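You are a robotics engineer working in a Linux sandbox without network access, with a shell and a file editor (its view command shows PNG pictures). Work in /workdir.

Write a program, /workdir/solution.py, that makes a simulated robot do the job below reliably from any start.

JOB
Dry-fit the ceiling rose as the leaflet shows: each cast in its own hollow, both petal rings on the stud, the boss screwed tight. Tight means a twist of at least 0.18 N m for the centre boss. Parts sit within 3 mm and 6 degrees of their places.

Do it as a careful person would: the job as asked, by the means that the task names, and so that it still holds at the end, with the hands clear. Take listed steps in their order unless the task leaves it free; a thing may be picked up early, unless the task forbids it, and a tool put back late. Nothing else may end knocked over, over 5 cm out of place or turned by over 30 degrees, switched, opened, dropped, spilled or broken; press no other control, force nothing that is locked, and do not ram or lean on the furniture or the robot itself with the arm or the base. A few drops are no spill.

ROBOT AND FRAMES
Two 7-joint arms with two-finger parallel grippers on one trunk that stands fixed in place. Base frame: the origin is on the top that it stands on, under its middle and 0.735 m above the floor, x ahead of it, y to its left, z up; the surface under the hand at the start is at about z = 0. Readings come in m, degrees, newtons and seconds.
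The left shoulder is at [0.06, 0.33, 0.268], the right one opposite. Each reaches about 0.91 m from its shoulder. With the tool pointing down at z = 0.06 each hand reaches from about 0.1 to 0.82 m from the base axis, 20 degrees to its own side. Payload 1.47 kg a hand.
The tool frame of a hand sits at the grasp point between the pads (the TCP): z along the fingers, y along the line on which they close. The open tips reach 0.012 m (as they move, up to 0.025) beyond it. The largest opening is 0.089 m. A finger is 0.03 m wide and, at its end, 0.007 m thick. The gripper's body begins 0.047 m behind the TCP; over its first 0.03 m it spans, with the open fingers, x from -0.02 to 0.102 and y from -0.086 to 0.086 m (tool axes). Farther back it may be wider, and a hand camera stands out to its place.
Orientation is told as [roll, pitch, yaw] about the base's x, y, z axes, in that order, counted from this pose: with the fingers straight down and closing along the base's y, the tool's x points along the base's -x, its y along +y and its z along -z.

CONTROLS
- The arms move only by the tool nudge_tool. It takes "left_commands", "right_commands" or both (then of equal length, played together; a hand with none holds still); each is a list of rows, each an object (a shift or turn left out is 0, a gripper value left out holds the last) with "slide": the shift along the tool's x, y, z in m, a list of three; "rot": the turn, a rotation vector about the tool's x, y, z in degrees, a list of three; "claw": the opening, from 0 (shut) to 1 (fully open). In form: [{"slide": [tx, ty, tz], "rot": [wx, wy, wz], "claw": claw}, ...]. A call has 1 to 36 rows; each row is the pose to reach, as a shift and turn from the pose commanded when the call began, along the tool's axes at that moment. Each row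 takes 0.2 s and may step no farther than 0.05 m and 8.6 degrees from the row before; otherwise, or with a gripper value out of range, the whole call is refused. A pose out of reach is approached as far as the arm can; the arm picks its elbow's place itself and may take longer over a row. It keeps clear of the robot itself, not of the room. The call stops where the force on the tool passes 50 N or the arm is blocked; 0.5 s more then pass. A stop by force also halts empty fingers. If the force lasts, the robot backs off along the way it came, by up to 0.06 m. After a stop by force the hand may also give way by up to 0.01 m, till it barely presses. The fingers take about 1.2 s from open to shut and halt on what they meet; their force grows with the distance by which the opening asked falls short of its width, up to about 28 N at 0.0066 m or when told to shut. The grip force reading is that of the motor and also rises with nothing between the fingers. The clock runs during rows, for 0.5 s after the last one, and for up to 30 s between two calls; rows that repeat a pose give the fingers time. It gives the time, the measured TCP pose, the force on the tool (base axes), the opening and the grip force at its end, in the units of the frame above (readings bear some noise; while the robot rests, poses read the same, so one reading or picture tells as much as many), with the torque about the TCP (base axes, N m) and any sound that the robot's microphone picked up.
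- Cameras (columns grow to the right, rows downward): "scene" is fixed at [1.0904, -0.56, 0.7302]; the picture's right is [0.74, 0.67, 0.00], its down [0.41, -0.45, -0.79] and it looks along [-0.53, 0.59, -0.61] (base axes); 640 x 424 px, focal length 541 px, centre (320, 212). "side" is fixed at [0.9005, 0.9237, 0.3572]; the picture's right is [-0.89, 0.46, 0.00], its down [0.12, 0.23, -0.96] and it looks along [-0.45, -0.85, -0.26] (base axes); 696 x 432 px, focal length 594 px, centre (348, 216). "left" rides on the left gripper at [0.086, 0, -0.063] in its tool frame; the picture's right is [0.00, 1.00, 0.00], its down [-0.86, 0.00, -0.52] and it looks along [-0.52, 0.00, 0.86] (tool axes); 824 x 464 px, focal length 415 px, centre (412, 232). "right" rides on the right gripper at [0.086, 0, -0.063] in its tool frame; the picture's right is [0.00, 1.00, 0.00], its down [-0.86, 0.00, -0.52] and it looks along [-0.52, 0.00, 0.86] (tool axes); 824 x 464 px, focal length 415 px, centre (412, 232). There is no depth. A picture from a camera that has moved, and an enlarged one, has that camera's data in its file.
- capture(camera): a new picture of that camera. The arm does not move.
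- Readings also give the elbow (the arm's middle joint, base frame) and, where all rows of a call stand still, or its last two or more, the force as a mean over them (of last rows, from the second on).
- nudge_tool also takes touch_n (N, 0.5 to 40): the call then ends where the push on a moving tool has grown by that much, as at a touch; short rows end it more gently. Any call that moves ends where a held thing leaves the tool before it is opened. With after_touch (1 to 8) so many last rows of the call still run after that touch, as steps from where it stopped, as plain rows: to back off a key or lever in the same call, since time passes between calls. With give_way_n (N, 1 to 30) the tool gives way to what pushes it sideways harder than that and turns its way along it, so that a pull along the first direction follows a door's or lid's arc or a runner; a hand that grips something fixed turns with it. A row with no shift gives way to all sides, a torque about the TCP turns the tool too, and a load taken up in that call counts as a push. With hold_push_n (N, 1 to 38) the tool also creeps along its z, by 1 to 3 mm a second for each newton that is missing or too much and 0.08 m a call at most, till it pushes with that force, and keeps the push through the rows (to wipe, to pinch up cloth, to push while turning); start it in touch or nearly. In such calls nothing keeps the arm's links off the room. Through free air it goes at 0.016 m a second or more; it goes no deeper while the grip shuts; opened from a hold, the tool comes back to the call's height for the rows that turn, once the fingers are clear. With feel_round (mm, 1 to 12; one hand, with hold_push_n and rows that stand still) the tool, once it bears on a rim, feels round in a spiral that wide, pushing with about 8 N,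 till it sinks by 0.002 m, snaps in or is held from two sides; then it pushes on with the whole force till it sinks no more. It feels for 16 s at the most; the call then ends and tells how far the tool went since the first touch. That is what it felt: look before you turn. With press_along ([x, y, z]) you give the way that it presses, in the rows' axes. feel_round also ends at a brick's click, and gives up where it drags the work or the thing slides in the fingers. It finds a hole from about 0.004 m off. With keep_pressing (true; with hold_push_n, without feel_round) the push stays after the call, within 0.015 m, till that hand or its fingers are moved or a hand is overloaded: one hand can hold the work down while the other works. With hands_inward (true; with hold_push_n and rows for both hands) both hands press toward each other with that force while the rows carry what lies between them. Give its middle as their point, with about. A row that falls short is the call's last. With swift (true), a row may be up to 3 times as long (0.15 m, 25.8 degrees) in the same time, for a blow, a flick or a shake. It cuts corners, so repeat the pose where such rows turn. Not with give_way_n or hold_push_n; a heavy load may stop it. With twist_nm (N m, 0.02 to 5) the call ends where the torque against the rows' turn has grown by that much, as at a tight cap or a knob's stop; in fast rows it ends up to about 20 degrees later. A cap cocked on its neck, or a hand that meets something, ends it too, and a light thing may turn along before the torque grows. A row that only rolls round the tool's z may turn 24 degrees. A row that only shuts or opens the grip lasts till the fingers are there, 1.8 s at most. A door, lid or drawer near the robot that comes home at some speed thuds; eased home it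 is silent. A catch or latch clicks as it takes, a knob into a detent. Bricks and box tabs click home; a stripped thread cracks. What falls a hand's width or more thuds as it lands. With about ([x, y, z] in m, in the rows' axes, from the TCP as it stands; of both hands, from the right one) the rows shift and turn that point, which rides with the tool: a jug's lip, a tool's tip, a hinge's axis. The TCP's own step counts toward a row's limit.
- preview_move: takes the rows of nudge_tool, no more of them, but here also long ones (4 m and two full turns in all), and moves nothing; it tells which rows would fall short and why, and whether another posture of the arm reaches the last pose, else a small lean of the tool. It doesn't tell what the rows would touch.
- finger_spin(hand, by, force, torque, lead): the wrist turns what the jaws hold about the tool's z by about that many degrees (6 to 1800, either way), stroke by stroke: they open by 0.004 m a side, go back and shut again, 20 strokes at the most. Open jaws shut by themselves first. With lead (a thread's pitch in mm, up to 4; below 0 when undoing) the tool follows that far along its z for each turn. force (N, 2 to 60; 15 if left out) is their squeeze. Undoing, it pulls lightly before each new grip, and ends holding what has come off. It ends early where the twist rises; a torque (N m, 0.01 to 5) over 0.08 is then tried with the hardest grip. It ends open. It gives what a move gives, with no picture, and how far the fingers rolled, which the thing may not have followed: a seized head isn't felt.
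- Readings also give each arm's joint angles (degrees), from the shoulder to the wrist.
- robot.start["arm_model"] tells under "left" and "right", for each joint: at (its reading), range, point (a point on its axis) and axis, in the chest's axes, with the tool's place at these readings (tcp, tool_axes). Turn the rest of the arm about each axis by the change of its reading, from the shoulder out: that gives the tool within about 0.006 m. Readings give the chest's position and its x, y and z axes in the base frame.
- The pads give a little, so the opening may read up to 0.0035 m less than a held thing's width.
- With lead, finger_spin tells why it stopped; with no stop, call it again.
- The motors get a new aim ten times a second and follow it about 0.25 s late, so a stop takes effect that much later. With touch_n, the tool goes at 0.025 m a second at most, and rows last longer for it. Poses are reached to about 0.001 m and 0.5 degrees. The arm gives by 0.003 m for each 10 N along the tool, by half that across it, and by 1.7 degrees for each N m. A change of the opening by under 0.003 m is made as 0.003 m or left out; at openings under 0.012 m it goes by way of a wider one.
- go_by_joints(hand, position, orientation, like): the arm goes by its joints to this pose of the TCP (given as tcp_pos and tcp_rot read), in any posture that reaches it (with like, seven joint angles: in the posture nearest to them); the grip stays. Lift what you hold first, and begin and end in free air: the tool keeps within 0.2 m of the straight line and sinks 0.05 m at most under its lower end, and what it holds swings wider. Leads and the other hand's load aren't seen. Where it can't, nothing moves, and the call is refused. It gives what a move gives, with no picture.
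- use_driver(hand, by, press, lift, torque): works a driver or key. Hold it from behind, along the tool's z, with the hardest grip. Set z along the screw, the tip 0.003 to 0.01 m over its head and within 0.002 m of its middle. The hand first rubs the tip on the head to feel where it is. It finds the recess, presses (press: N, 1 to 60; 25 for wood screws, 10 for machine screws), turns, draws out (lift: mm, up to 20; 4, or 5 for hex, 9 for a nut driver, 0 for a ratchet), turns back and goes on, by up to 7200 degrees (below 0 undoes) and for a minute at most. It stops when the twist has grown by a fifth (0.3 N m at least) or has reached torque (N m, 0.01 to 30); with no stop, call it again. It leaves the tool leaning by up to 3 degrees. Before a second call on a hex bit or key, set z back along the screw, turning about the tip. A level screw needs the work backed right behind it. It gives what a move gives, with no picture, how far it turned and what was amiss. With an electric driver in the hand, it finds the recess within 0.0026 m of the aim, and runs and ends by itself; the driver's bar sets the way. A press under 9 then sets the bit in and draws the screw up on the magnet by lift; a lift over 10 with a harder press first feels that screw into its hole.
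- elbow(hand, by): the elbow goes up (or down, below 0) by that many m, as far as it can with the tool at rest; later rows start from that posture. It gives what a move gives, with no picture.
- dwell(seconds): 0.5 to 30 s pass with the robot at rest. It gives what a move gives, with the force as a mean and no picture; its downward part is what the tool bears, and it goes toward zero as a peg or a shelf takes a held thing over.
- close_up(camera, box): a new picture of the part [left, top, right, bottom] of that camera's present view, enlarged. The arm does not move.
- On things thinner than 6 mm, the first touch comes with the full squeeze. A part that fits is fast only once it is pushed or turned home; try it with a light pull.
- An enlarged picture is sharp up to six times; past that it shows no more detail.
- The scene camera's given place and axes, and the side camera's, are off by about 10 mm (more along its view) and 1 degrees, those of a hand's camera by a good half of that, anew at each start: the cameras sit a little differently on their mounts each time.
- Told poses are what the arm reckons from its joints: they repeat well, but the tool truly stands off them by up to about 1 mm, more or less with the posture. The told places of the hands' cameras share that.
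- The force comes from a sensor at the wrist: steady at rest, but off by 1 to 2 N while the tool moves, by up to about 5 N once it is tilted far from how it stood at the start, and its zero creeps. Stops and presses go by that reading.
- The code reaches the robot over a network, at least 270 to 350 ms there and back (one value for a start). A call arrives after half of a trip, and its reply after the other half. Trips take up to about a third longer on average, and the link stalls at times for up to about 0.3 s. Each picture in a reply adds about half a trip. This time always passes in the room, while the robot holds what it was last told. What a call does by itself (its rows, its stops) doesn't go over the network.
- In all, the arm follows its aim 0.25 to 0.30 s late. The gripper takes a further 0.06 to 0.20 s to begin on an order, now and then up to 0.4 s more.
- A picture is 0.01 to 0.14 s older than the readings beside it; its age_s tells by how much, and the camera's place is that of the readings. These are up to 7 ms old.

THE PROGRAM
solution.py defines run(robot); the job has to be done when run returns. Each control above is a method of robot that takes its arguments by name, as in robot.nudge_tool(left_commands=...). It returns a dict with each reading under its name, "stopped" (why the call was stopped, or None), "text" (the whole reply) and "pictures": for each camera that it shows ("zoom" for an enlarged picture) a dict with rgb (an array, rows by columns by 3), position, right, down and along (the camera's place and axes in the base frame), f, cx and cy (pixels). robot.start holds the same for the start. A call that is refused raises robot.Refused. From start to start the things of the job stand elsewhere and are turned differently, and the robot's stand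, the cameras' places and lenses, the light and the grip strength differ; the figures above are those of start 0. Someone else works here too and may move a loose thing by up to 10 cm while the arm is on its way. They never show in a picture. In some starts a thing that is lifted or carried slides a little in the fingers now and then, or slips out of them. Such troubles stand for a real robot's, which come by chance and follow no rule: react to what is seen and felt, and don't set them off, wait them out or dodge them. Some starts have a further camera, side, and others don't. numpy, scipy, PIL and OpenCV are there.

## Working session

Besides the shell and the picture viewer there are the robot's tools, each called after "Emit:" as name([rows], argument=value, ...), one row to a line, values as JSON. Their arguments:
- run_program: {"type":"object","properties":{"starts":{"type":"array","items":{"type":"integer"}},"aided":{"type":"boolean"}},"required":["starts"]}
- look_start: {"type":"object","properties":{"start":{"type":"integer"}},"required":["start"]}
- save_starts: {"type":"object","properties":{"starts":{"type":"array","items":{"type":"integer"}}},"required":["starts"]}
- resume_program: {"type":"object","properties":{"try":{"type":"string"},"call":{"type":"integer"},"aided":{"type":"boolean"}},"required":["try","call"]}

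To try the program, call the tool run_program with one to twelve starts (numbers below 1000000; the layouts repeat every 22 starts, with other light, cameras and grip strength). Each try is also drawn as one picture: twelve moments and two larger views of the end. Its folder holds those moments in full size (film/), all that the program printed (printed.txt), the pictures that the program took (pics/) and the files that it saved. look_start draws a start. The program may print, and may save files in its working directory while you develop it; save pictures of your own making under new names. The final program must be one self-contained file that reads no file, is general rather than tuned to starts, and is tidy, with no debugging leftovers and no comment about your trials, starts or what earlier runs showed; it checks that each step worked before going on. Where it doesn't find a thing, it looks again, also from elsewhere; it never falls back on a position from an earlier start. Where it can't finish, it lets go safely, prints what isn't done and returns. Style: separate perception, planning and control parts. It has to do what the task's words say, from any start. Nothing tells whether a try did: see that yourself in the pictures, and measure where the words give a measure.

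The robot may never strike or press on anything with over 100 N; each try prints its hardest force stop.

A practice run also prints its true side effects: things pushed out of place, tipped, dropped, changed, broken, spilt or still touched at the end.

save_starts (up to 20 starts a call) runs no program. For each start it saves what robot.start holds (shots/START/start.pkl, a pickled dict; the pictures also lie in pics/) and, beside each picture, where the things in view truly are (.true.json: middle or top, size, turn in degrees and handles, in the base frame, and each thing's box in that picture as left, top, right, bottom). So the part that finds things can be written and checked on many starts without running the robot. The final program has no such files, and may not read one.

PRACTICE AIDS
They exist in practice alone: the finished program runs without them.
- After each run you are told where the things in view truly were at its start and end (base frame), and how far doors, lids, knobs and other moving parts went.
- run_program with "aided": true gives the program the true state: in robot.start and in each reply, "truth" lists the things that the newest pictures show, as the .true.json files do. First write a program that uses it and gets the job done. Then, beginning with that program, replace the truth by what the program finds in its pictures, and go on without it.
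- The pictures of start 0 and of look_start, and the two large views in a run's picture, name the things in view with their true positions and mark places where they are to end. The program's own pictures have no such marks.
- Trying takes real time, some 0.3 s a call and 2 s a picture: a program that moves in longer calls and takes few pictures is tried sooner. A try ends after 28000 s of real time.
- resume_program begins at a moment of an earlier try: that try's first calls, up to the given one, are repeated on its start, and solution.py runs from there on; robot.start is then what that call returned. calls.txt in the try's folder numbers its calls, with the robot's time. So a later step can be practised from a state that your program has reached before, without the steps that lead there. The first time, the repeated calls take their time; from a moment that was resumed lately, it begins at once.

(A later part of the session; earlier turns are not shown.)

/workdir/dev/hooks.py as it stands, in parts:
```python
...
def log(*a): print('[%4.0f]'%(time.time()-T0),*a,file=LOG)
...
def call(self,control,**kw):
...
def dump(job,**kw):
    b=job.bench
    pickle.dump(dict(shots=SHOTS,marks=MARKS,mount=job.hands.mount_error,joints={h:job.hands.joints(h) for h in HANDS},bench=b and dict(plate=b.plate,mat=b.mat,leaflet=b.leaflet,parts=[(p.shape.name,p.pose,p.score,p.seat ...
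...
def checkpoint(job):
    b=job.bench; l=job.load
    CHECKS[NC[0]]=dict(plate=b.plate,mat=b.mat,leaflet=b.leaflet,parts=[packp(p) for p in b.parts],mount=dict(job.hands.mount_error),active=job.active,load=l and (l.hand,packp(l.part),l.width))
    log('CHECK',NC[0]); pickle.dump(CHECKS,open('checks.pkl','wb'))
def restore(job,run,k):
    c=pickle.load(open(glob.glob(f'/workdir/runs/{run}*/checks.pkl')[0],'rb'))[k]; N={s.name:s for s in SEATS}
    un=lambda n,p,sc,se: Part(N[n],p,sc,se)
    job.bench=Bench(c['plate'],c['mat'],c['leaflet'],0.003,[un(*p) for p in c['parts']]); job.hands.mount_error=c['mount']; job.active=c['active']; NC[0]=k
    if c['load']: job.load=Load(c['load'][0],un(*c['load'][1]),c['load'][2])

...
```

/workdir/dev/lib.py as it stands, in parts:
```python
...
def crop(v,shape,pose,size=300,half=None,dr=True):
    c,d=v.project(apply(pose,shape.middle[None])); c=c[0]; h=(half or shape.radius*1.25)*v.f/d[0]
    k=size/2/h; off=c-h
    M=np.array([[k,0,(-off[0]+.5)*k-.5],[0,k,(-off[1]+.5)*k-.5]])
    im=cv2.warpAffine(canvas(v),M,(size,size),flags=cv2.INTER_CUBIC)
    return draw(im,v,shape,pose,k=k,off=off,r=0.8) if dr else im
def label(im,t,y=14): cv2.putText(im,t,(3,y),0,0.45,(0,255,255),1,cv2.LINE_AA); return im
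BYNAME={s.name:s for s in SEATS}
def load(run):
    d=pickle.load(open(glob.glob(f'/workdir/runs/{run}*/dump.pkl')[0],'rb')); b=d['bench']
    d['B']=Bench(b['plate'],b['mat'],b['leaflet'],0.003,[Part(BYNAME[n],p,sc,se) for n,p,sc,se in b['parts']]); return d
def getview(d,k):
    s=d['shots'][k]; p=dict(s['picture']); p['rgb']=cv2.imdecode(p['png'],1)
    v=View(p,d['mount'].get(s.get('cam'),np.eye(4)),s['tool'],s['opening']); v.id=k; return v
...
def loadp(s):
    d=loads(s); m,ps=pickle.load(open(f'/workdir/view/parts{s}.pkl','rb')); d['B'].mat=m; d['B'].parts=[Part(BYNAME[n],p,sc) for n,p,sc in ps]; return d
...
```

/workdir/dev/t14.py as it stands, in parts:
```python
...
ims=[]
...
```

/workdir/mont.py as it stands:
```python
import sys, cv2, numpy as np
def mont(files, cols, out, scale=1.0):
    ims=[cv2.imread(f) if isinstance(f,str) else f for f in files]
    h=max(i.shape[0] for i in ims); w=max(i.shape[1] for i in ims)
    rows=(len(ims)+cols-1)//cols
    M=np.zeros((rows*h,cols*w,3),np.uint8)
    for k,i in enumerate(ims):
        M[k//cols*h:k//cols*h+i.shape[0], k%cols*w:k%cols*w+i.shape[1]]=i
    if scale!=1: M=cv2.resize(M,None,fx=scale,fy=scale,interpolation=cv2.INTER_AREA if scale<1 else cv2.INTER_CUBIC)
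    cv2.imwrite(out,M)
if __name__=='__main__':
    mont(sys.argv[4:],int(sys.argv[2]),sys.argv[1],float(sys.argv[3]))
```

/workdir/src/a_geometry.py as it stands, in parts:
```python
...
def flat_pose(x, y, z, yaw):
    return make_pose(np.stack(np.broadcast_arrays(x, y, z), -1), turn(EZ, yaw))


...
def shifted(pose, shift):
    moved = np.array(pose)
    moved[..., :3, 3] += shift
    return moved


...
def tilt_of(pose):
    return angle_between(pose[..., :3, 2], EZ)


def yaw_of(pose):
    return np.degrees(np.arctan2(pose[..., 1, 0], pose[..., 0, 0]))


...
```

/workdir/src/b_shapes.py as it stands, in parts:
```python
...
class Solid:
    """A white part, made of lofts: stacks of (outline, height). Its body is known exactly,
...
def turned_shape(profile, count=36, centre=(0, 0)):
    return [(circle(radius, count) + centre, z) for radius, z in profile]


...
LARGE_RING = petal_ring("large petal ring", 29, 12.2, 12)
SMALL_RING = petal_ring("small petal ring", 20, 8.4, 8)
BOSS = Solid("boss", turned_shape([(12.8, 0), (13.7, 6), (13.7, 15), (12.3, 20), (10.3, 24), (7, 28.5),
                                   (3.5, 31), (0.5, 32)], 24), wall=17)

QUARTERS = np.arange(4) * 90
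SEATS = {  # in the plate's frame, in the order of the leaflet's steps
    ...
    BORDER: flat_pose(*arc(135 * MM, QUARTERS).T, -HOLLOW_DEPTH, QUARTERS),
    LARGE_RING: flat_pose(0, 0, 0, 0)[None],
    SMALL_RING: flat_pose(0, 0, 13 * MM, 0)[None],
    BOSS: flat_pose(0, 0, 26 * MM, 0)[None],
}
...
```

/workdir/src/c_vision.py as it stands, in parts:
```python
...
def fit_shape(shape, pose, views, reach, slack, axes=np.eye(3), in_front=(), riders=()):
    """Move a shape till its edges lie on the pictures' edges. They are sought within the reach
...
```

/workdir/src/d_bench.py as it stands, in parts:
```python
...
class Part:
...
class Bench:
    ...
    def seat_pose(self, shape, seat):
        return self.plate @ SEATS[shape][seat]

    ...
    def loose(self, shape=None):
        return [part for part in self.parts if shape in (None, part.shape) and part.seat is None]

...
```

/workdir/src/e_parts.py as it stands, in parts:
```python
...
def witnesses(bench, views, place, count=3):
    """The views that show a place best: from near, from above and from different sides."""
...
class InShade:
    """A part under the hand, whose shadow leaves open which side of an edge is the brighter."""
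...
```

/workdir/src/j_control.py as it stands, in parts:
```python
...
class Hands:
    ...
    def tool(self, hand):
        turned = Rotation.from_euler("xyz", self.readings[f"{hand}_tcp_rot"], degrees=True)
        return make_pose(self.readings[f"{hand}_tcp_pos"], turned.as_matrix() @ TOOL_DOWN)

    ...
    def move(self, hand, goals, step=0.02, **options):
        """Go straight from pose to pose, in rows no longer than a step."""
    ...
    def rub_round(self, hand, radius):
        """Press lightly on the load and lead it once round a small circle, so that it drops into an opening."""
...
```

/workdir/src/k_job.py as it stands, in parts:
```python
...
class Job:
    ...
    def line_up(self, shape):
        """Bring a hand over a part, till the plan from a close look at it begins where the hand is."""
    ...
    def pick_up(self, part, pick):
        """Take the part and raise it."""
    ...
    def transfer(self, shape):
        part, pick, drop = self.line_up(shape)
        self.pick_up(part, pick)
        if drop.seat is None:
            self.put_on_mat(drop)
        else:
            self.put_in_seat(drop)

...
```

View /workdir/start0/pics/000_scene.png

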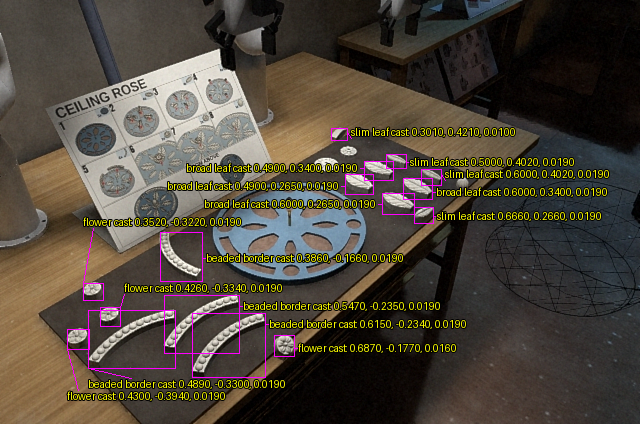

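```bash
cd /workdir; tail -70 runs/018_start14/log.txt | cut -c1-260; tail -30 runs/018_start14/calls.txt | cut -c1-200
```

```text
[ 431]    #335 go_by l 2.7s [13, 31, 2, 93, 49, 80, -124] [0.5373, 0.0214, 0.1834] op 0.048 0.1 F [0.1, 0.0, -0.4] dq [-2.  0.  2.] err [-0.2 -0.2  0.1] 
[ 432]    #336 view 30 left 
[ 432] CHECK 336
[ 435]    #337 go_by l 3.9s [-18, -1, -3, 120, 36, 61, -98] [0.5436, 0.4022, 0.2507] op 0.048 0.1 F [0.0, 0.0, 0.1] dq [ 3. -0. -3.] err [-1.2  1.7  0.1] 
[ 436]    #338 view 31 left 
[ 437]    #339 go_by l 3.3s [52, -24, 1, 149, 10, 24, -15] [0.3264, -0.0245, 0.2509] op 0.048 0.0 F [0.0, -0.1, 0.2] dq [-1. -0.  1.] err [-0.4  0.1  0.3] 
[ 438]    #340 view 32 left 
[ 439]    #341 go_by l 3.0s [-12, 16, -1, 95, 3, 57, -14] [0.6497, 0.4509, 0.251] op 0.048 0.0 F [-0.2, -0.3, 0.0] dq [ 0.  0. -1.] err [0.1 0.8 0.4] 
[ 440]    #342 view 33 left 
[ 442]    #343 go_by l 3.3s [25, 26, 1, 81, -6, 63, 28] [0.6492, 0.0684, 0.2514] op 0.048 0.1 F [0.1, 0.1, 0.0] dq [-1. -0.  1.] err [-0.6  0.8  0.8] 
[ 442]    #344 view 34 left 
[ 443]    #345 go_by l 3.4s [-24, -24, -1, 105, 0, 99, 0] [0.3598, 0.4692, 0.4385] op 0.048 0.0 F [-0.2, 0.3, 0.0] dq [ 1.  0. -1.] err [ 0.7 -0.3  0.5] 
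[ 445]    #346 go_by r 3.5s [-49, -28, -1, 142, 29, 79, -119] [0.3269, -0.4776, 0.251] op 0.066 0.0 F [0.1, -0.6, 0.9] dq [ 1. -0. -1.] err [-0.1  0.4  0.4] 
[ 446]    #347 view 35 right 
[ 447]    #348 go_by r 3.8s [18, 7, 2, 111, 35, 50, -80] [0.559, -0.0582, 0.2506] op 0.066 0.1 F [0.0, -1.1, -0.4] dq [-2.  0.  2.] err [ 0.6 -0.4  0. ] 
[ 448]    #349 view 36 right 
[ 449]    #350 go_by r 2.5s [-26, 17, 1, 101, 32, 44, -65] [0.6581, -0.5444, 0.2501] op 0.066 0.0 F [0.0, -0.7, 1.0] dq [-1.  0.  1.] err [-0.  -3.  -0.5] 
[ 450]    #351 view 37 right 
[ 451]    #352 go_by r 3.0s [-4, 17, 1, 100, 27, 41, -55] [0.7039, -0.3153, 0.2505] op 0.066 0.0 F [0.0, -0.7, 0.5] dq [-1. -0.  1.] err [-0.2 -1.2  0.4] 
[ 452]    #353 go_by r 3.2s [64, 20, 0, 99, 15, 32, -27] [0.3406, 0.2817, 0.2509] op 0.066 0.0 F [0.1, -1.3, 0.1] dq [-0.  0.  0.] err [ 0.6 -0.4  0.3] 
[ 453]    #354 view 38 right 
[ 454]    #355 go_by r 2.7s [52, 12, -2, 111, 12, 27, -19] [0.4565, 0.1608, 0.25] op 0.066 0.0 F [-0.1, -1.0, 0.5] dq [ 2.  0. -2.] err [-1.1  1.3 -0.6] 
[ 455]    #356 view 39 right 
[ 456]    #357 go_by r 3.6s [-5, -28, 0, 143, 1, 54, -5] [0.432, -0.3574, 0.2505] op 0.066 0.1 F [0.2, -1.3, 0.6] dq [0. 0. 0.] err [ 0.2  0.1 -0.1] 
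[ 457]    #358 view 40 right 
[ 458]    #359 go_by r 2.9s [18, -35, 0, 157, 2, 27, -3] [0.4393, -0.2016, 0.2509] op 0.066 0.0 F [0.1, -0.9, 0.7] dq [-0. -0.  0.] err [-0.5 -0.1  0.3] 
[ 459]    #360 view 41 right 
[ 461]    #361 go_by r 3.6s [2, 14, -1, 99, 0, 56, 2] [0.6494, -0.3148, 0.2509] op 0.066 0.1 F [-0.4, -1.2, 0.3] dq [ 1. -0. -1.] err [-0.6  0.1  0.3] 
[ 461]    #362 view 42 right 
[ 465] HITCH no way to take a small petal ring
[ 465] CHECK 362
[ 470]    #363 go_by r 9.3s [-49, -28, -2, 142, 29, 79, -119] [0.3265, -0.4777, 0.2501] op 0.066 0.0 F [0.2, -0.9, 0.7] dq [ 2. -0. -2.] err [-0.7  0.2 -0.5] 
[ 471]    #364 view 43 right 
[ 472]    #365 go_by r 3.8s [20, 7, 0, 111, 36, 50, -80] [0.5586, -0.0584, 0.2511] op 0.066 0.0 F [-0.5, -1.2, -0.1] dq [-1.  0.  0.] err [ 0.  -0.7  0.5] 
[ 473]    #366 view 44 right 
[ 474]    #367 go_by r 2.5s [-26, 17, 0, 101, 32, 44, -65] [0.6579, -0.5438, 0.2506] op 0.066 0.1 F [0.4, -0.7, 0.8] dq [-0.  0.  0.] err [-0.4 -2.5  0. ] 
[ 475]    #368 view 45 right 
[ 476]    #369 go_by r 2.1s [-4, 17, 0, 100, 27, 41, -55] [0.7039, -0.3159, 0.2503] op 0.066 0.1 F [0.3, -0.3, 0.6] dq [-0. -0.  0.] err [-0.  -1.2  0.1] 
[ 477]    #370 go_by r 3.2s [64, 20, 0, 99, 16, 32, -27] [0.3414, 0.2814, 0.251] op 0.066 0.1 F [0.0, -1.5, -0.3] dq [-0. -0.  0.] err [ 1.2 -0.8  0.4] 
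[ 478]    #371 view 46 right 
[ 479]    #372 go_by r 2.1s [51, 12, -2, 111, 12, 27, -19] [0.4587, 0.1587, 0.2511] op 0.066 0.1 F [-0.5, -0.5, -0.1] dq [ 1. -0. -2.] err [ 0.9 -1.   0.5] 
[ 480]    #373 view 47 right 
[ 481]    #374 go_by r 3.5s [-4, -28, 0, 143, 1, 54, -5] [0.4322, -0.3574, 0.2501] op 0.066 0.0 F [0.1, -1.0, 0.1] dq [ 0.  0. -0.] err [ 0.2 -0.  -0.5] 
[ 482]    #375 view 48 right 
[ 483]    #376 go_by r 2.1s [18, -35, 0, 157, 1, 27, -2] [0.44, -0.2015, 0.2511] op 0.066 0.0 F [-0.1, -0.8, 1.1] dq [-0. -0.  0.] err [ 0.  -0.1  0.5] 
[ 484]    #377 view 49 right 
[ 485]    #378 go_by r 3.0s [2, 14, -1, 99, 0, 56, 1] [0.6507, -0.3152, 0.25] op 0.066 0.0 F [0.0, -1.1, 0.2] dq [ 1.  0. -1.] err [ 0.5 -0.4 -0.6] 
[ 486]    #379 view 50 right 
[ 487]    #380 go_by r 3.3s [-24, -24, 0, 106, 0, 99, 1] [0.3595, -0.469, 0.4382] op 0.066 0.0 F [-0.5, -1.0, -0.2] dq [ 1.  0. -0.] err [0.4 0.5 0.2] 
[ 488]    #381 go_by l 3.8s [-17, -1, -4, 120, 36, 61, -98] [0.545, 0.4011, 0.2506] op 0.048 0.0 F [-0.3, -0.1, 0.7] dq [ 4. -0. -4.] err [-0.   0.4  0. ] 
[ 489]    #382 view 51 left 
[ 491]    #383 go_by l 3.2s [52, -24, 1, 149, 11, 24, -16] [0.3267, -0.024, 0.251] op 0.048 0.1 F [0.1, 0.1, 0.2] dq [-1. -0.  1.] err [-0.3  0.4  0.4] 
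[ 491]    #384 view 52 left 
[ 493]    #385 go_by l 3.8s [-12, 16, -1, 96, 3, 57, -14] [0.6498, 0.4486, 0.2514] op 0.048 0.1 F [-0.3, 0.1, 0.0] dq [ 1. -0. -1.] err [-0.  -1.6  0.8] 
[ 494]    #386 view 53 left 
[ 495]    #387 go_by l 3.2s [25, 26, 0, 81, -5, 63, 27] [0.65, 0.0683, 0.2505] op 0.048 0.1 F [-0.2, 0.1, 0.4] dq [-0. -0.  0.] err [ 0.   0.6 -0.1] 
[ 496]    #388 view 54 left 
[ 500] HITCH no way to take a small petal ring
[ 500] CHECK 388
[ 501] HITCH no way to take a small petal ring
[ 501] CHECK 388
[ 501] HITCH no way to take a small petal ring
[ 501] CHECK 388
[ 502] HITCH no way to take a small petal ring
[ 502] CHECK 388
[ 502] HITCH no way to take a small petal ring
[ 502] CHECK 388
[ 503] HITCH no way to take a small petal ring
[ 503] CHECK 388
[ 503] HITCH no way to take a small petal ring
359 686.0 s go_by_joints
360 686.4 s capture
361 689.6 s go_by_joints
362 690.0 s capture
363 698.9 s go_by_joints
364 699.2 s capture
365 702.7 s go_by_joints
366 703.0 s capture
367 705.2 s go_by_joints
368 705.5 s capture
369 707.3 s go_by_joints
370 710.5 s go_by_joints
371 710.9 s capture
372 712.6 s go_by_joints
373 712.9 s capture
374 716.1 s go_by_joints
375 716.4 s capture
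376 718.2 s go_by_joints
377 718.6 s capture
378 721.2 s go_by_joints
379 721.5 s capture
380 724.5 s go_by_joints
381 728.3 s go_by_joints
382 728.6 s capture
383 731.5 s go_by_joints
384 731.9 s capture
385 735.3 s go_by_joints
386 735.6 s capture
387 738.5 s go_by_joints
388 738.9 s capture
```

```bash
cd /workdir; python - <<'E'
import re
s=open('src/b_shapes.py').read()
s=s.replace("LARGE_RING: flat_pose(0, 0, 0, 0)[None]","LARGE_RING: flat_pose(0, 0, 1.3 * MM, 0)[None]").replace("flat_pose(0, 0, 13 * MM, 0)","flat_pose(0, 0, 14.7 * MM, 0)").replace("flat_pose(0, 0, 26 * MM, 0)","flat_pose(0, 0, 27.7 * MM, 0)")
open('src/b_shapes.py','w').write(s)
E
cat > solution.py <<'E'
import glob
for _f in sorted(glob.glob('/workdir/src/[a-z]_*.py')): exec(compile(open(_f).read(),_f,'exec'))
exec(open('/workdir/dev/hooks.py').read())
def run(robot):
    job=Job(robot)
    try:
        restore(job,'018',336)
        b=job.bench
        b.parts=[p for p in b.parts if p.shape not in (LARGE_RING,SMALL_RING)]+[Part(s,b.seat_pose(s,0),1,0) for s in (LARGE_RING,SMALL_RING)]
        log([(p.shape.name,p.middle) for p in b.loose()])
        job.transfer(BOSS)
    finally: dump(job)
E
sed -n 1,12p runs/018_start14/calls.txt | cut -c1-150; grep -n "CHECK" runs/018_start14/log.txt | head -20
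```

```text
1 1.9 s go_by_joints
2 2.2 s capture
3 4.7 s go_by_joints
4 5.1 s capture
5 9.3 s go_by_joints
6 9.6 s capture
7 12.9 s go_by_joints
8 13.2 s capture
9 17.3 s go_by_joints
10 17.7 s capture
11 21.6 s go_by_joints
12 24.1 s go_by_joints
1:[ 234] CHECK 222
31:[ 260] CHECK 242
57:[ 280] CHECK 256
83:[ 300] CHECK 270
110:[ 320] CHECK 285
137:[ 341] CHECK 300
161:[ 366] CHECK 314
196:[ 432] CHECK 336
224:[ 465] CHECK 362
252:[ 500] CHECK 388
254:[ 501] CHECK 388
256:[ 501] CHECK 388
258:[ 502] CHECK 388
260:[ 502] CHECK 388
262:[ 503] CHECK 388
```

Emit:
resume_program(try="018_start14", call=336, aided=true)

```text
start 14: the program ran to its end; ended at 780 s after 18 calls; force stops 0; side effects: none; picture: runs/019_start14/film.png
truly, at the start (base frame, m): broad leaf cast middle [0.6, 0.165, 0.019], turned -177.0 degrees; slim leaf cast middle [0.6, 0.302, 0.019], turned 177.0 degrees; flower cast middle [0.642, -0.493, 0.019], turned 105.0 degrees; beaded border cast middle [0.615, -0.334, 0.019], turned -178.0 degrees; broad leaf cast middle [0.6, 0.24, 0.019], turned 176.0 degrees; slim leaf cast middle [0.679, 0.235, 0.019], turned -78.0 degrees; flower cast middle [0.416, -0.457, 0.019], turned 138.0 degrees; beaded border cast middle [0.547, -0.335, 0.019], turned 179.0 degrees; broad leaf cast middle [0.49, 0.165, 0.019], turned 178.0 degrees; slim leaf cast middle [0.5, 0.302, 0.019], turned -176.0 degrees; flower cast middle [0.575, -0.457, 0.019], turned -171.0 degrees; beaded border cast middle [0.479, -0.335, 0.019], turned -179.0 degrees; broad leaf cast middle [0.49, 0.24, 0.019], turned -175.0 degrees; slim leaf cast middle [0.311, 0.397, 0.011], turned -149.0 degrees; flower cast middle [0.347, -0.485, 0.019], turned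 114.0 degrees; beaded border cast middle [0.339, -0.349, 0.019], turned 93.0 degrees
truly, at the end (base frame, m): broad leaf cast middle [0.491, 0.017, 0.031], turned 90.0 degrees; slim leaf cast middle [0.438, -0.009, 0.031], turned 135.0 degrees; flower cast middle [0.583, 0.033, 0.031], turned -135.0 degrees; beaded border cast middle [0.615, -0.061, 0.031], turned -1.0 degrees; broad leaf cast middle [0.491, -0.136, 0.031], turned -90.0 degrees; slim leaf cast middle [0.541, -0.111, 0.031], turned -46.0 degrees; flower cast middle [0.399, 0.033, 0.031], turned -164.0 degrees; beaded border cast middle [0.489, -0.185, 0.031], turned -90.0 degrees; broad leaf cast middle [0.567, -0.06, 0.031], turned 0.0 degrees; slim leaf cast middle [0.543, -0.008, 0.031], turned 45.0 degrees; flower cast middle [0.584, -0.152, 0.031], turned -166.0 degrees; beaded border cast middle [0.491, 0.066, 0.031], turned 90.0 degrees; broad leaf cast middle [0.414, -0.06, 0.031], turned -180.0 degrees; slim leaf cast middle [0.438, -0.111, 0.031], turned -135.0 degrees; flower cast middle [0.397, -0.152, 0.031], turned 44.0 degrees; beaded border cast middle [0.365, -0.06, 0.031], turned 180.0 degrees
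```

```bash
cd /workdir; cut -c1-420 runs/019_start14/log.txt; cat runs/019_start14/printed.txt
```

```text
[ 161] [('boss', array([0.6757, 0.3503, 0.025 ])), ('slim leaf', array([ 0.8004, -0.1145,  0.0109]))]
[ 162] PLAN boss [0.6757 0.3503 0.025 ] tilt 0 sc 0.83 left tilts 0 0 seat 0 open 0.043
[ 163]    #337 nudge l 2.4s [13, 31, 2, 93, 49, 80, -124] [0.5375, 0.0212, 0.1832] op 0.0428 0.0 F [-0.3, 0.0, -0.2] {'left_commands': (1, 0, np.float64(0.48928974069898534))} 
[ 164]    #338 go_by l 2.0s [-2, 35, 0, 88, 0, 57, -93] [0.6758, 0.3509, 0.1082] op 0.0428 0.0 F [-0.3, -0.1, -0.1] dq [ 0.  0. -0.] err [ 0.1  0.6 -0.1] 
[ 165]    #339 view 0 left 
[ 165] SEEN [-0.0001 -0.0007  0.    ] tilt 0.0 sc 0.69
[ 165] PLAN boss [0.6756 0.3497 0.025 ] tilt 0 sc 0.69 left tilts 0 0 seat 0 open 0.043
[ 167]    #340 nudge l 5.2s [-2, 41, 0, 90, 0, 49, -94] [0.6755, 0.3494, 0.0386] op 0.0428 0.0 F [-0.2, 0.1, 0.1] {'left_commands': (5, [0.0007, 0.0001, 0.07], None), 'touch_n': 5} 
[ 168]    #341 view 1 left 
[ 168] BETWEEN [-0.6  0.  -0.   0.3  0.   1.2] sc 0.56 arrival [-0.0001 -0.0003  0.0003]
[ 170]    #342 nudge l 2.4s [-2, 41, 0, 90, 0, 49, -94] [0.6756, 0.3495, 0.0388] op 0.0276 28.1 F [-0.3, 0.1, 0.0] {'left_commands': (2, 0, 0)} 
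[ 172]    #343 nudge l 1.3s [-2, 38, 0, 90, 0, 53, -94] [0.6748, 0.3497, 0.0734] op 0.0276 28.0 F [-0.1, 0.2, -0.5] {'left_commands': (2, [0.0, 0.0, -0.035], None)} 
[ 173]    #344 go_by l 2.1s [41, 28, 2, 99, -1, 54, -47] [0.4905, -0.0601, 0.1181] op 0.0276 27.8 F [0.0, 0.0, -0.3] dq [-2. -0.  2.] err [-0.2 -0.5  0.1] 
[ 174]    #345 view 2 left 
[ 175] plate fit 0.54 82
[ 175] HOVER plate [-0.1 -0.1 -0.3  0.1  0.1 -0. ] held [-0.4  0.4 -0.  -0.1  0.1 -0.1] 0.54
[ 175]    #346 nudge l 1.8s [40, 29, 2, 99, -1, 52, -47] [0.4908, -0.0609, 0.0993] op 0.0276 28.0 F [-0.1, -0.2, 0.3] {'left_commands': (1, [0.0009, -0.0003, 0.0195], None)} 
[ 179]    #347 nudge l 3.2s [40, 30, 2, 100, -1, 50, -47] [0.4902, -0.0605, 0.0886] op 0.0276 27.9 F [-0.6, 0.5, -0.1] {'left_commands': (19, [0.0001, 0.0, 0.0183], None), 'touch_n': 4} stopped in row 12 (left hand): the force on the tool changed by as much as was asked; the commanded pose now lies on the row's line, as far along as the tool got
[ 179] DOWN short 5.4 lateral [-0.7779  0.0853]
[ 179] CHECK 347
[ 255]    #348 finge l 64.5s [6, 39, 44, 99, -32, 54, -169] [0.4904, -0.0596, 0.0853] op 0.0412 0.0 F [0.0, 0.2, 0.0] {'hand': 'left', 'by': 1800, 'torque': 0.25, 'lead': 1} 
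[ 255]       TEXT fingers rolled: 1040.0 | strokes: 7
[ 255] SPIN -3.299999999999997 None
[ 257]    #349 view 3 left 
[ 257] CHECK 349
[ 311]    #350 finge l 47.2s [30, 31, 14, 101, -9, 49, -4] [0.4899, -0.0596, 0.0844] op 0.0412 0.0 F [-0.2, 0.0, 0.0] {'hand': 'left', 'by': 1800, 'torque': 0.25, 'lead': 1} the twist at the wrist rose to the torque asked for
[ 311]       TEXT fingers rolled: 417.0 | strokes: 5 | stopped: the twist at the wrist rose to the torque asked for
[ 311] SPIN -0.899999999999998 the twist at the wrist rose to the torque asked for
[ 312]    #351 view 4 left 
[ 313]    #352 nudge l 1.8s [30, 31, 14, 101, -9, 49, -4] [0.4898, -0.0596, 0.0843] op 0.0352 0.1 F [-0.1, 0.1, 0.1] {'left_commands': (1, 0, np.float64(0.399098083427283))} 
[ 313]    #353 nudge l 1.7s [30, 25, 15, 97, -8, 58, -5] [0.4894, -0.0592, 0.1543] op 0.0352 0.0 F [0.0, 0.0, -0.1] {'left_commands': (4, [0.0, 0.0, -0.07], None)} 
[ 314]    #354 view 5 left 
[ 314] plate fit 0.67 122
[ 314] AFTER [-1.1  0.7 -0.3 -0.2 -0.2 -1.9] 0.62
```

View /workdir/runs/019_start14/film.png

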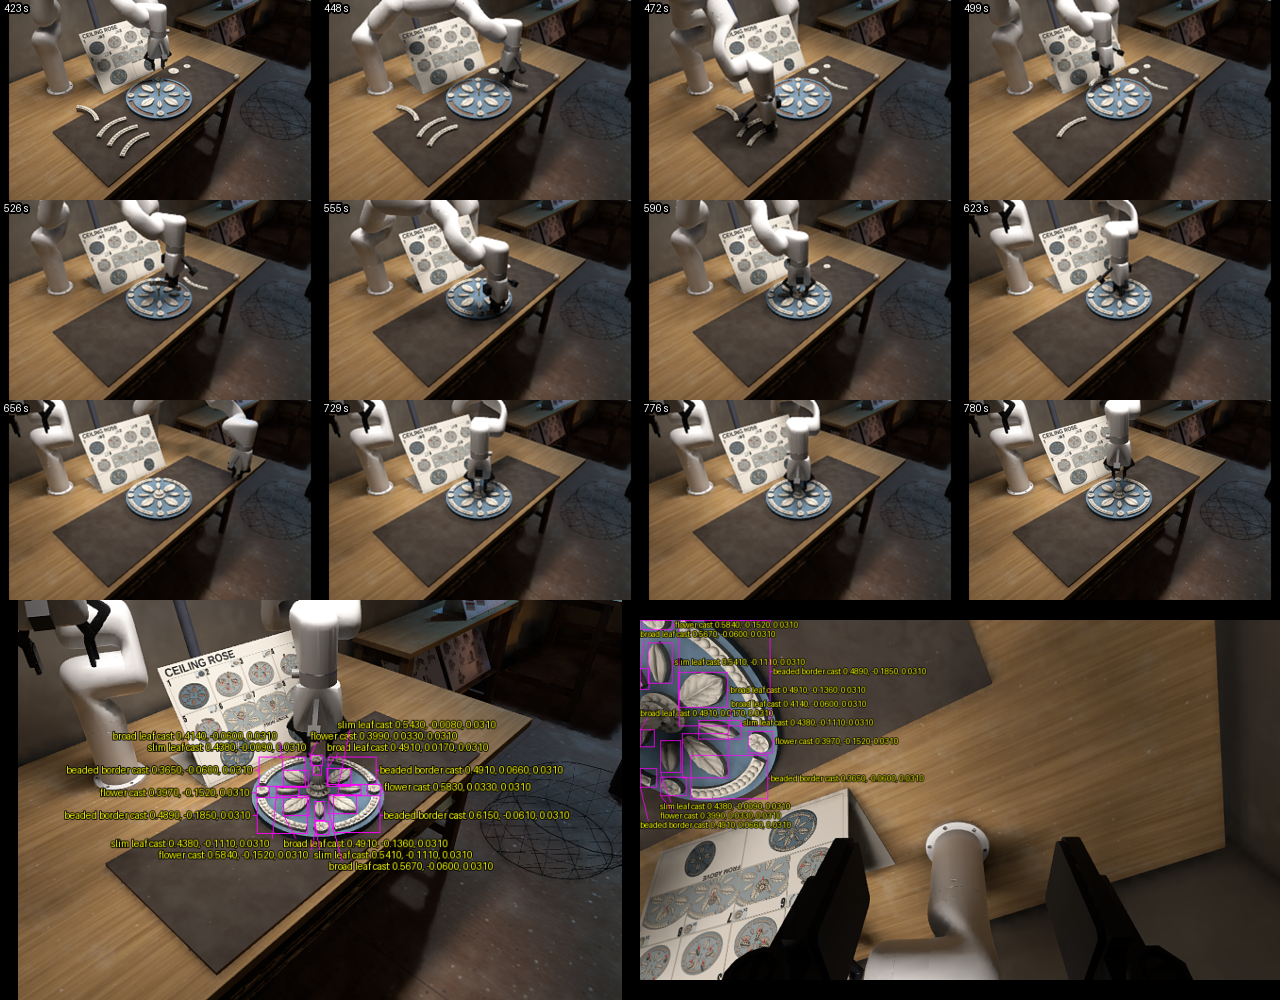

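```bash
cd /workdir; cat dev/t14.py; cat > dev/t19.py <<'E'
exec(open('/workdir/dev/lib.py').read())
d=load('019'); ims=[]; im2=[]
M={k:(n,p) for k,n,p,pl in d['marks']}
for k in (0,1,2,3,4,5):
    v=getview(d,k); n,p=M.get(k,M[5])
    ims.append(label(crop(v,BYNAME[n],p,size=320,half=0.03,dr=False),str(k))); im2.append(crop(v,BYNAME[n],p,size=320,half=0.03))
cv2.imwrite('view/a.png',np.vstack([np.hstack(ims[:3]),np.hstack(im2[:3]),np.hstack(ims[3:]),np.hstack(im2[3:])]))
E
python dev/t19.py
```

```text
exec(open('/workdir/dev/lib.py').read())
d=load(sys.argv[1]); ids=[int(a) for a in sys.argv[2:]]
ims=[]
for vid,name,pose,plate in d['marks']:
    if vid in ids:
        v=getview(d,vid); im=canvas(v); draw(im,v,BYNAME[name],pose)
        if plate is not None: draw(im,v,PLATE,plate,col=(0,0,255))
        ims.append(label(im,str(vid)))
mont(ims,2,'view/a.png')
```

View /workdir/view/a.png

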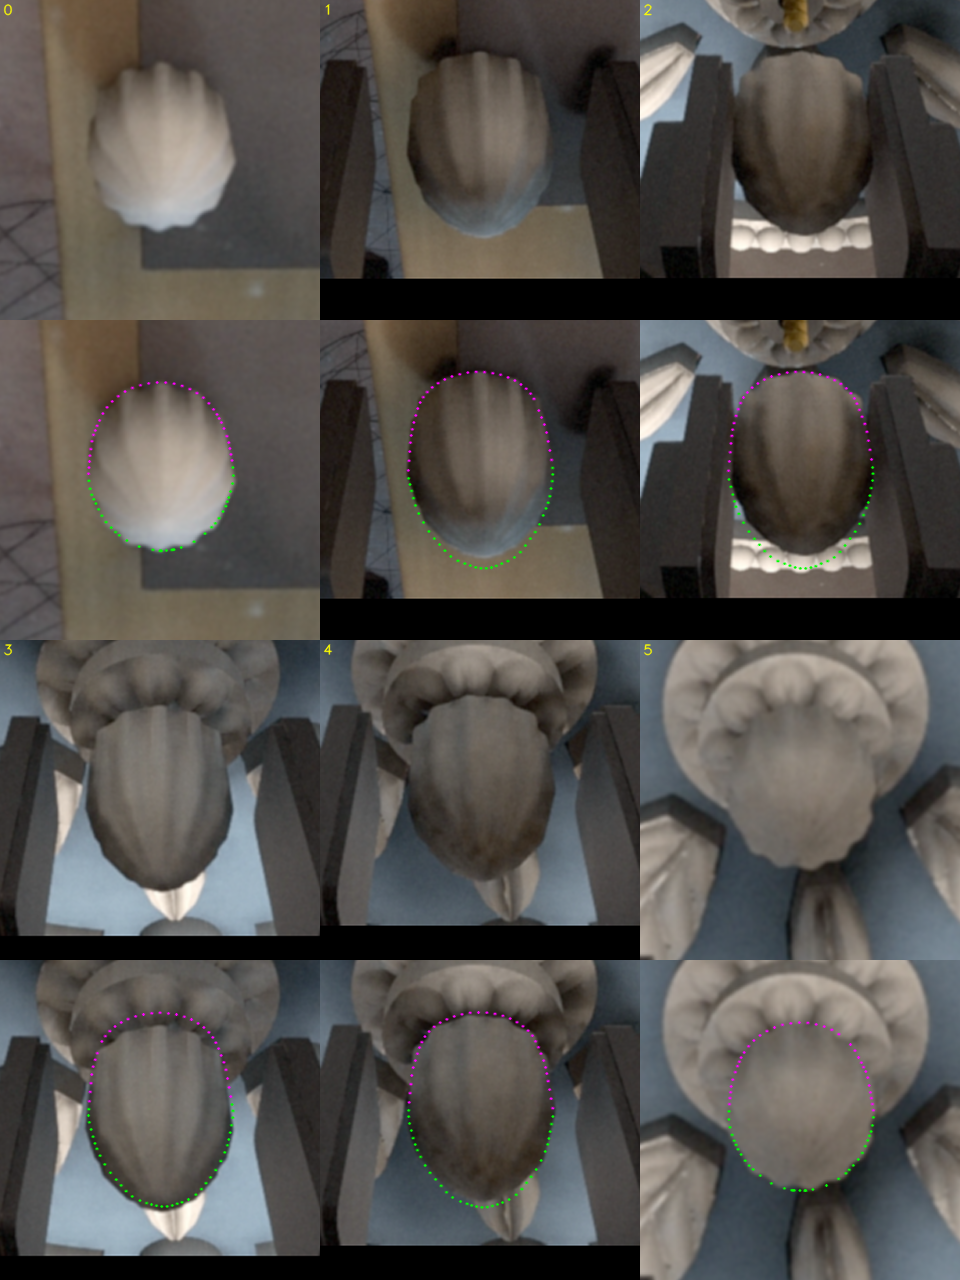

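```bash
cd /workdir; cat > dev/t20.py <<'E'
exec(open('/workdir/dev/lib.py').read())
d=load('019')
M={k:(n,p) for k,n,p,pl in d['marks']}
cases=[([getview(d,0),getview(d,1)],M[1][1],(3,3,.1,.1,.1,1)),([getview(d,2)],M[2][1],(2,2,.2,.5,.5,1))]
for s in (2,13,16,20):
    e=loadp(s); p=[q for q in e['B'].parts if q.shape is BOSS][0]
    cases.append((witnesses(e['B'],e['views'],p.middle),p.pose,(4,4,2,10,10,10))); print(s,p.middle,tilt_of(p.pose),p.score)
def mk(x): return Solid('boss',turned_shape([(x[0],0),(x[1],6),(x[2],13),(x[3],18),(x[4],23),(x[5],x[7]-3),(x[6],x[7]-1),(.5,x[7])],24),wall=17)
def ev(x,show=False):
    S=mk(x); F=[fit_shape(InShade(S) if i<2 else S,p,v,2*MM,sl) for i,(v,p,sl) in enumerate(cases)]
    if show:
        ims=[crop(w,S,f.pose,size=250,half=.025) for f,(v,p,sl) in zip(F,cases) for w in v[:2]]; mont(ims,4,'view/a.png'); print([round(f.score,2) for f in F])
    return sum(f.score*w for f,w in zip(F,[3,2,1,1,1,1]))
x=np.array([12.5,13.6,13.5,12.3,9.8,6.3,3.3,30]); best=ev(x); print(best)
for st in (.8,.4,.4,.2):
    for i in range(len(x)):
        for sg in (1,-1):
            y=x.copy(); y[i]+=sg*st; b=ev(y)
            if b>best+.005: x,best=y,b; break
    print(x,best)
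ev(x,True)
E
python dev/t20.py
```

```text
2 [0.5421 0.415  0.0137] 83.68965416821335 0.6669736792723291
13 [0.6215 0.4212 0.0134] 87.39256004666534 0.7040186723676596
16 [0.2945 0.2457 0.0124] 85.87869848365882 0.7445534539402491
20 [ 0.2196 -0.1899  0.013 ] 83.5546150433268 0.6729801094832389
7.027561533359633
[12.5 13.6 13.5 13.1  9.8  6.3  3.3 30. ] 7.2309333186871045
[12.5 14.  13.5 13.1 10.2  6.7  3.7 30. ] 7.365487899499501
[12.1 14.  13.5 13.1 10.2  6.7  3.7 30. ] 7.375260810521301
[11.9 14.  13.5 12.9 10.   6.5  3.7 30. ] 7.449875165809504
[np.float64(0.83), np.float64(0.78), np.float64(0.8), np.float64(0.89), np.float64(0.91), np.float64(0.8)]
```

View /workdir/view/a.png

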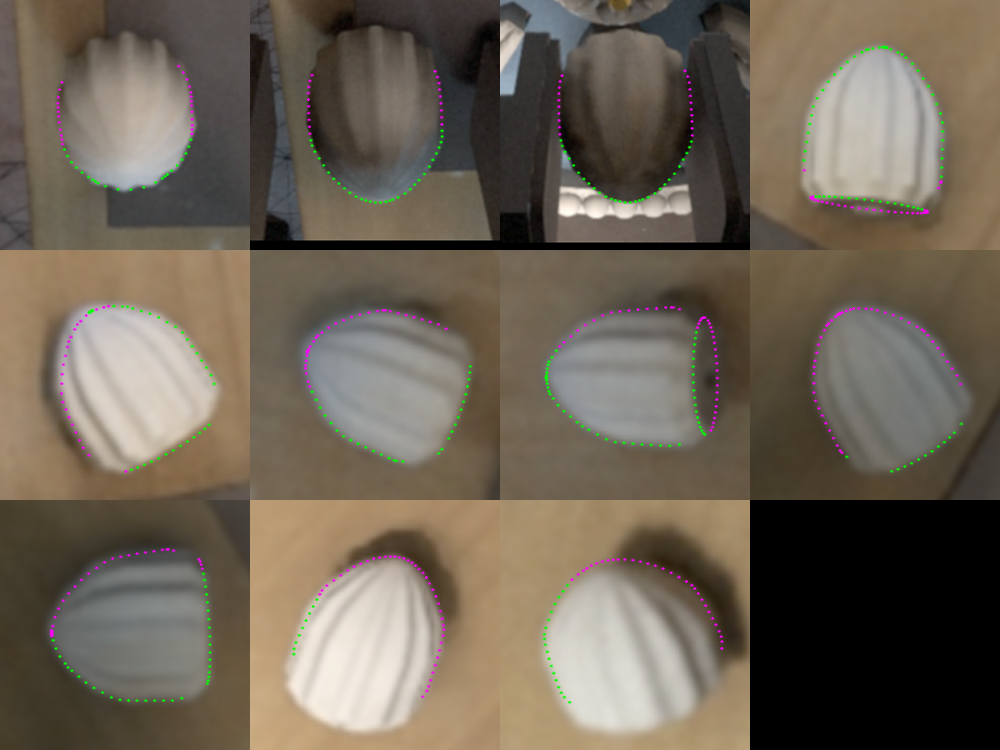

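```bash
cd /workdir; python - <<'E'
s=open('src/b_shapes.py').read()
a=s.index('BOSS = Solid'); b=s.index('QUARTERS = ')
s=s[:a]+'''BOSS = Solid("boss", turned_shape([(13.1, 0), (13.7, 3), (13.6, 13), (12.7, 18), (10, 23), (6.5, 27),
                                   (3.5, 29), (0.5, 30)], 24), wall=17)

'''+s[b:]
s=s.replace("1.3 * MM, 0)[None]","1 * MM, 0)[None]").replace("14.7 * MM","15 * MM").replace("27.7 * MM","29 * MM")
open('src/b_shapes.py','w').write(s)
E
python - <<'E'
s=open('/workdir/dev/t20.py').read()
s=s[:s.index('x=np.array')]+'''mk=lambda x:BOSS
ev(None,True)
'''
exec(s)
E
```

```text
2 [0.5425 0.4141 0.0136] 83.68965416821335 0.6669736792723291
13 [0.6214 0.4202 0.0133] 87.39256004666534 0.7040186723676596
16 [0.2954 0.2452 0.0123] 85.87869848365882 0.7445534539402491
20 [ 0.2206 -0.1903  0.0129] 83.5546150433268 0.6729801094832389
[np.float64(0.8), np.float64(0.74), np.float64(0.79), np.float64(0.84), np.float64(0.87), np.float64(0.82)]
```

View /workdir/view/a.png

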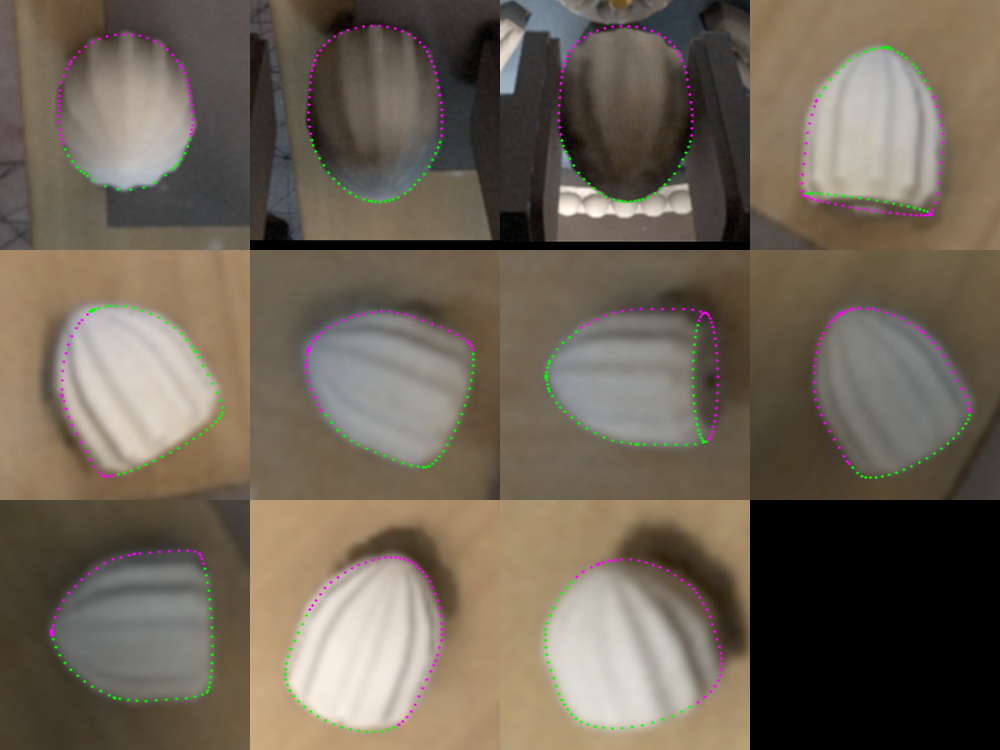

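```bash
cd /workdir; cat > solution.py <<'E'
import glob
for _f in sorted(glob.glob('/workdir/src/[a-z]_*.py')): exec(compile(open(_f).read(),_f,'exec'))
exec(open('/workdir/dev/hooks.py').read())
def run(robot):
    job=Job(robot)
    try:
        restore(job,'018',336)
        b=job.bench; H=job.hands
        b.parts=[p for p in b.parts if p.shape not in (LARGE_RING,SMALL_RING)]+[Part(s,b.seat_pose(s,0),1,0) for s in (LARGE_RING,SMALL_RING)]
        part,pick,drop=job.line_up(BOSS); job.pick_up(part,pick); h=pick.hand
        job.go(h,drop.joints); goal=job.aim(drop)
        for off in ((3,0),(0,2),(-1.3,0),(0,-1),(2,0)):
            g=shifted(goal,np.r_[off,0]*MM)
            H.move(h,[shifted(g,14*MM*EZ)]); H.move(h,[g],MM,touch_n=4)
            log('OFF',off,'short',(H.tool(h)[:3,3]-goal[:3,3])*1000)
            if off!=(2,0): H.move(h,[shifted(g,14*MM*EZ)])
        for r in (0.8,1.5,2.2):
            if H.tool(h)[2,3]-goal[2,3]>6*MM:
                H.rub_round(h,r*MM); log('RUB',r,(H.tool(h)[:3,3]-goal[:3,3])*1000)
        checkpoint(job)
        for by in (100,100,200,400):
            H.call('finger_spin',hand=h,by=by,torque=0.25,lead=1); log('yaw',yaw_of(H.tool(h)),(H.tool(h)[:3,3]-goal[:3,3])*1000, H.readings[h+'_wrist_torque'])
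        log({k:v for k,v in H.readings.items() if k not in('pictures','truth')})
    finally: dump(job)
E
```

```text
(no output)
```

Emit:
resume_program(try="018_start14", call=336)

```text
start 14: the program ran to its end; ended at 712 s after 30 calls; force stops 0; side effects: none; picture: runs/020_start14/film.png
truly, at the start (base frame, m): broad leaf cast middle [0.6, 0.165, 0.019], turned -177.0 degrees; slim leaf cast middle [0.6, 0.302, 0.019], turned 177.0 degrees; flower cast middle [0.642, -0.493, 0.019], turned 105.0 degrees; beaded border cast middle [0.615, -0.334, 0.019], turned -178.0 degrees; broad leaf cast middle [0.6, 0.24, 0.019], turned 176.0 degrees; slim leaf cast middle [0.679, 0.235, 0.019], turned -78.0 degrees; flower cast middle [0.416, -0.457, 0.019], turned 138.0 degrees; beaded border cast middle [0.547, -0.335, 0.019], turned 179.0 degrees; broad leaf cast middle [0.49, 0.165, 0.019], turned 178.0 degrees; slim leaf cast middle [0.5, 0.302, 0.019], turned -176.0 degrees; flower cast middle [0.575, -0.457, 0.019], turned -171.0 degrees; beaded border cast middle [0.479, -0.335, 0.019], turned -179.0 degrees; broad leaf cast middle [0.49, 0.24, 0.019], turned -175.0 degrees; slim leaf cast middle [0.311, 0.397, 0.011], turned -149.0 degrees; flower cast middle [0.347, -0.485, 0.019], turned 114.0 degrees; beaded border cast middle [0.339, -0.349, 0.019], turned 93.0 degrees
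truly, at the end (base frame, m): broad leaf cast middle [0.489, 0.019, 0.031], turned 90.0 degrees; slim leaf cast middle [0.436, -0.006, 0.031], turned 135.0 degrees; flower cast middle [0.581, 0.035, 0.031], turned -135.0 degrees; beaded border cast middle [0.613, -0.059, 0.031], turned -1.0 degrees; broad leaf cast middle [0.489, -0.134, 0.031], turned -90.0 degrees; slim leaf cast middle [0.54, -0.111, 0.031], turned -44.0 degrees; flower cast middle [0.397, 0.035, 0.031], turned -164.0 degrees; beaded border cast middle [0.487, -0.183, 0.031], turned -90.0 degrees; broad leaf cast middle [0.565, -0.058, 0.031], turned -1.0 degrees; slim leaf cast middle [0.541, -0.006, 0.031], turned 45.0 degrees; flower cast middle [0.582, -0.15, 0.031], turned -166.0 degrees; beaded border cast middle [0.489, 0.068, 0.031], turned 90.0 degrees; broad leaf cast middle [0.412, -0.058, 0.031], turned -180.0 degrees; slim leaf cast middle [0.436, -0.109, 0.031], turned -135.0 degrees; flower cast middle [0.395, -0.15, 0.031], turned 44.0 degrees; beaded border cast middle [0.363, -0.058, 0.031], turned 179.0 degrees
```

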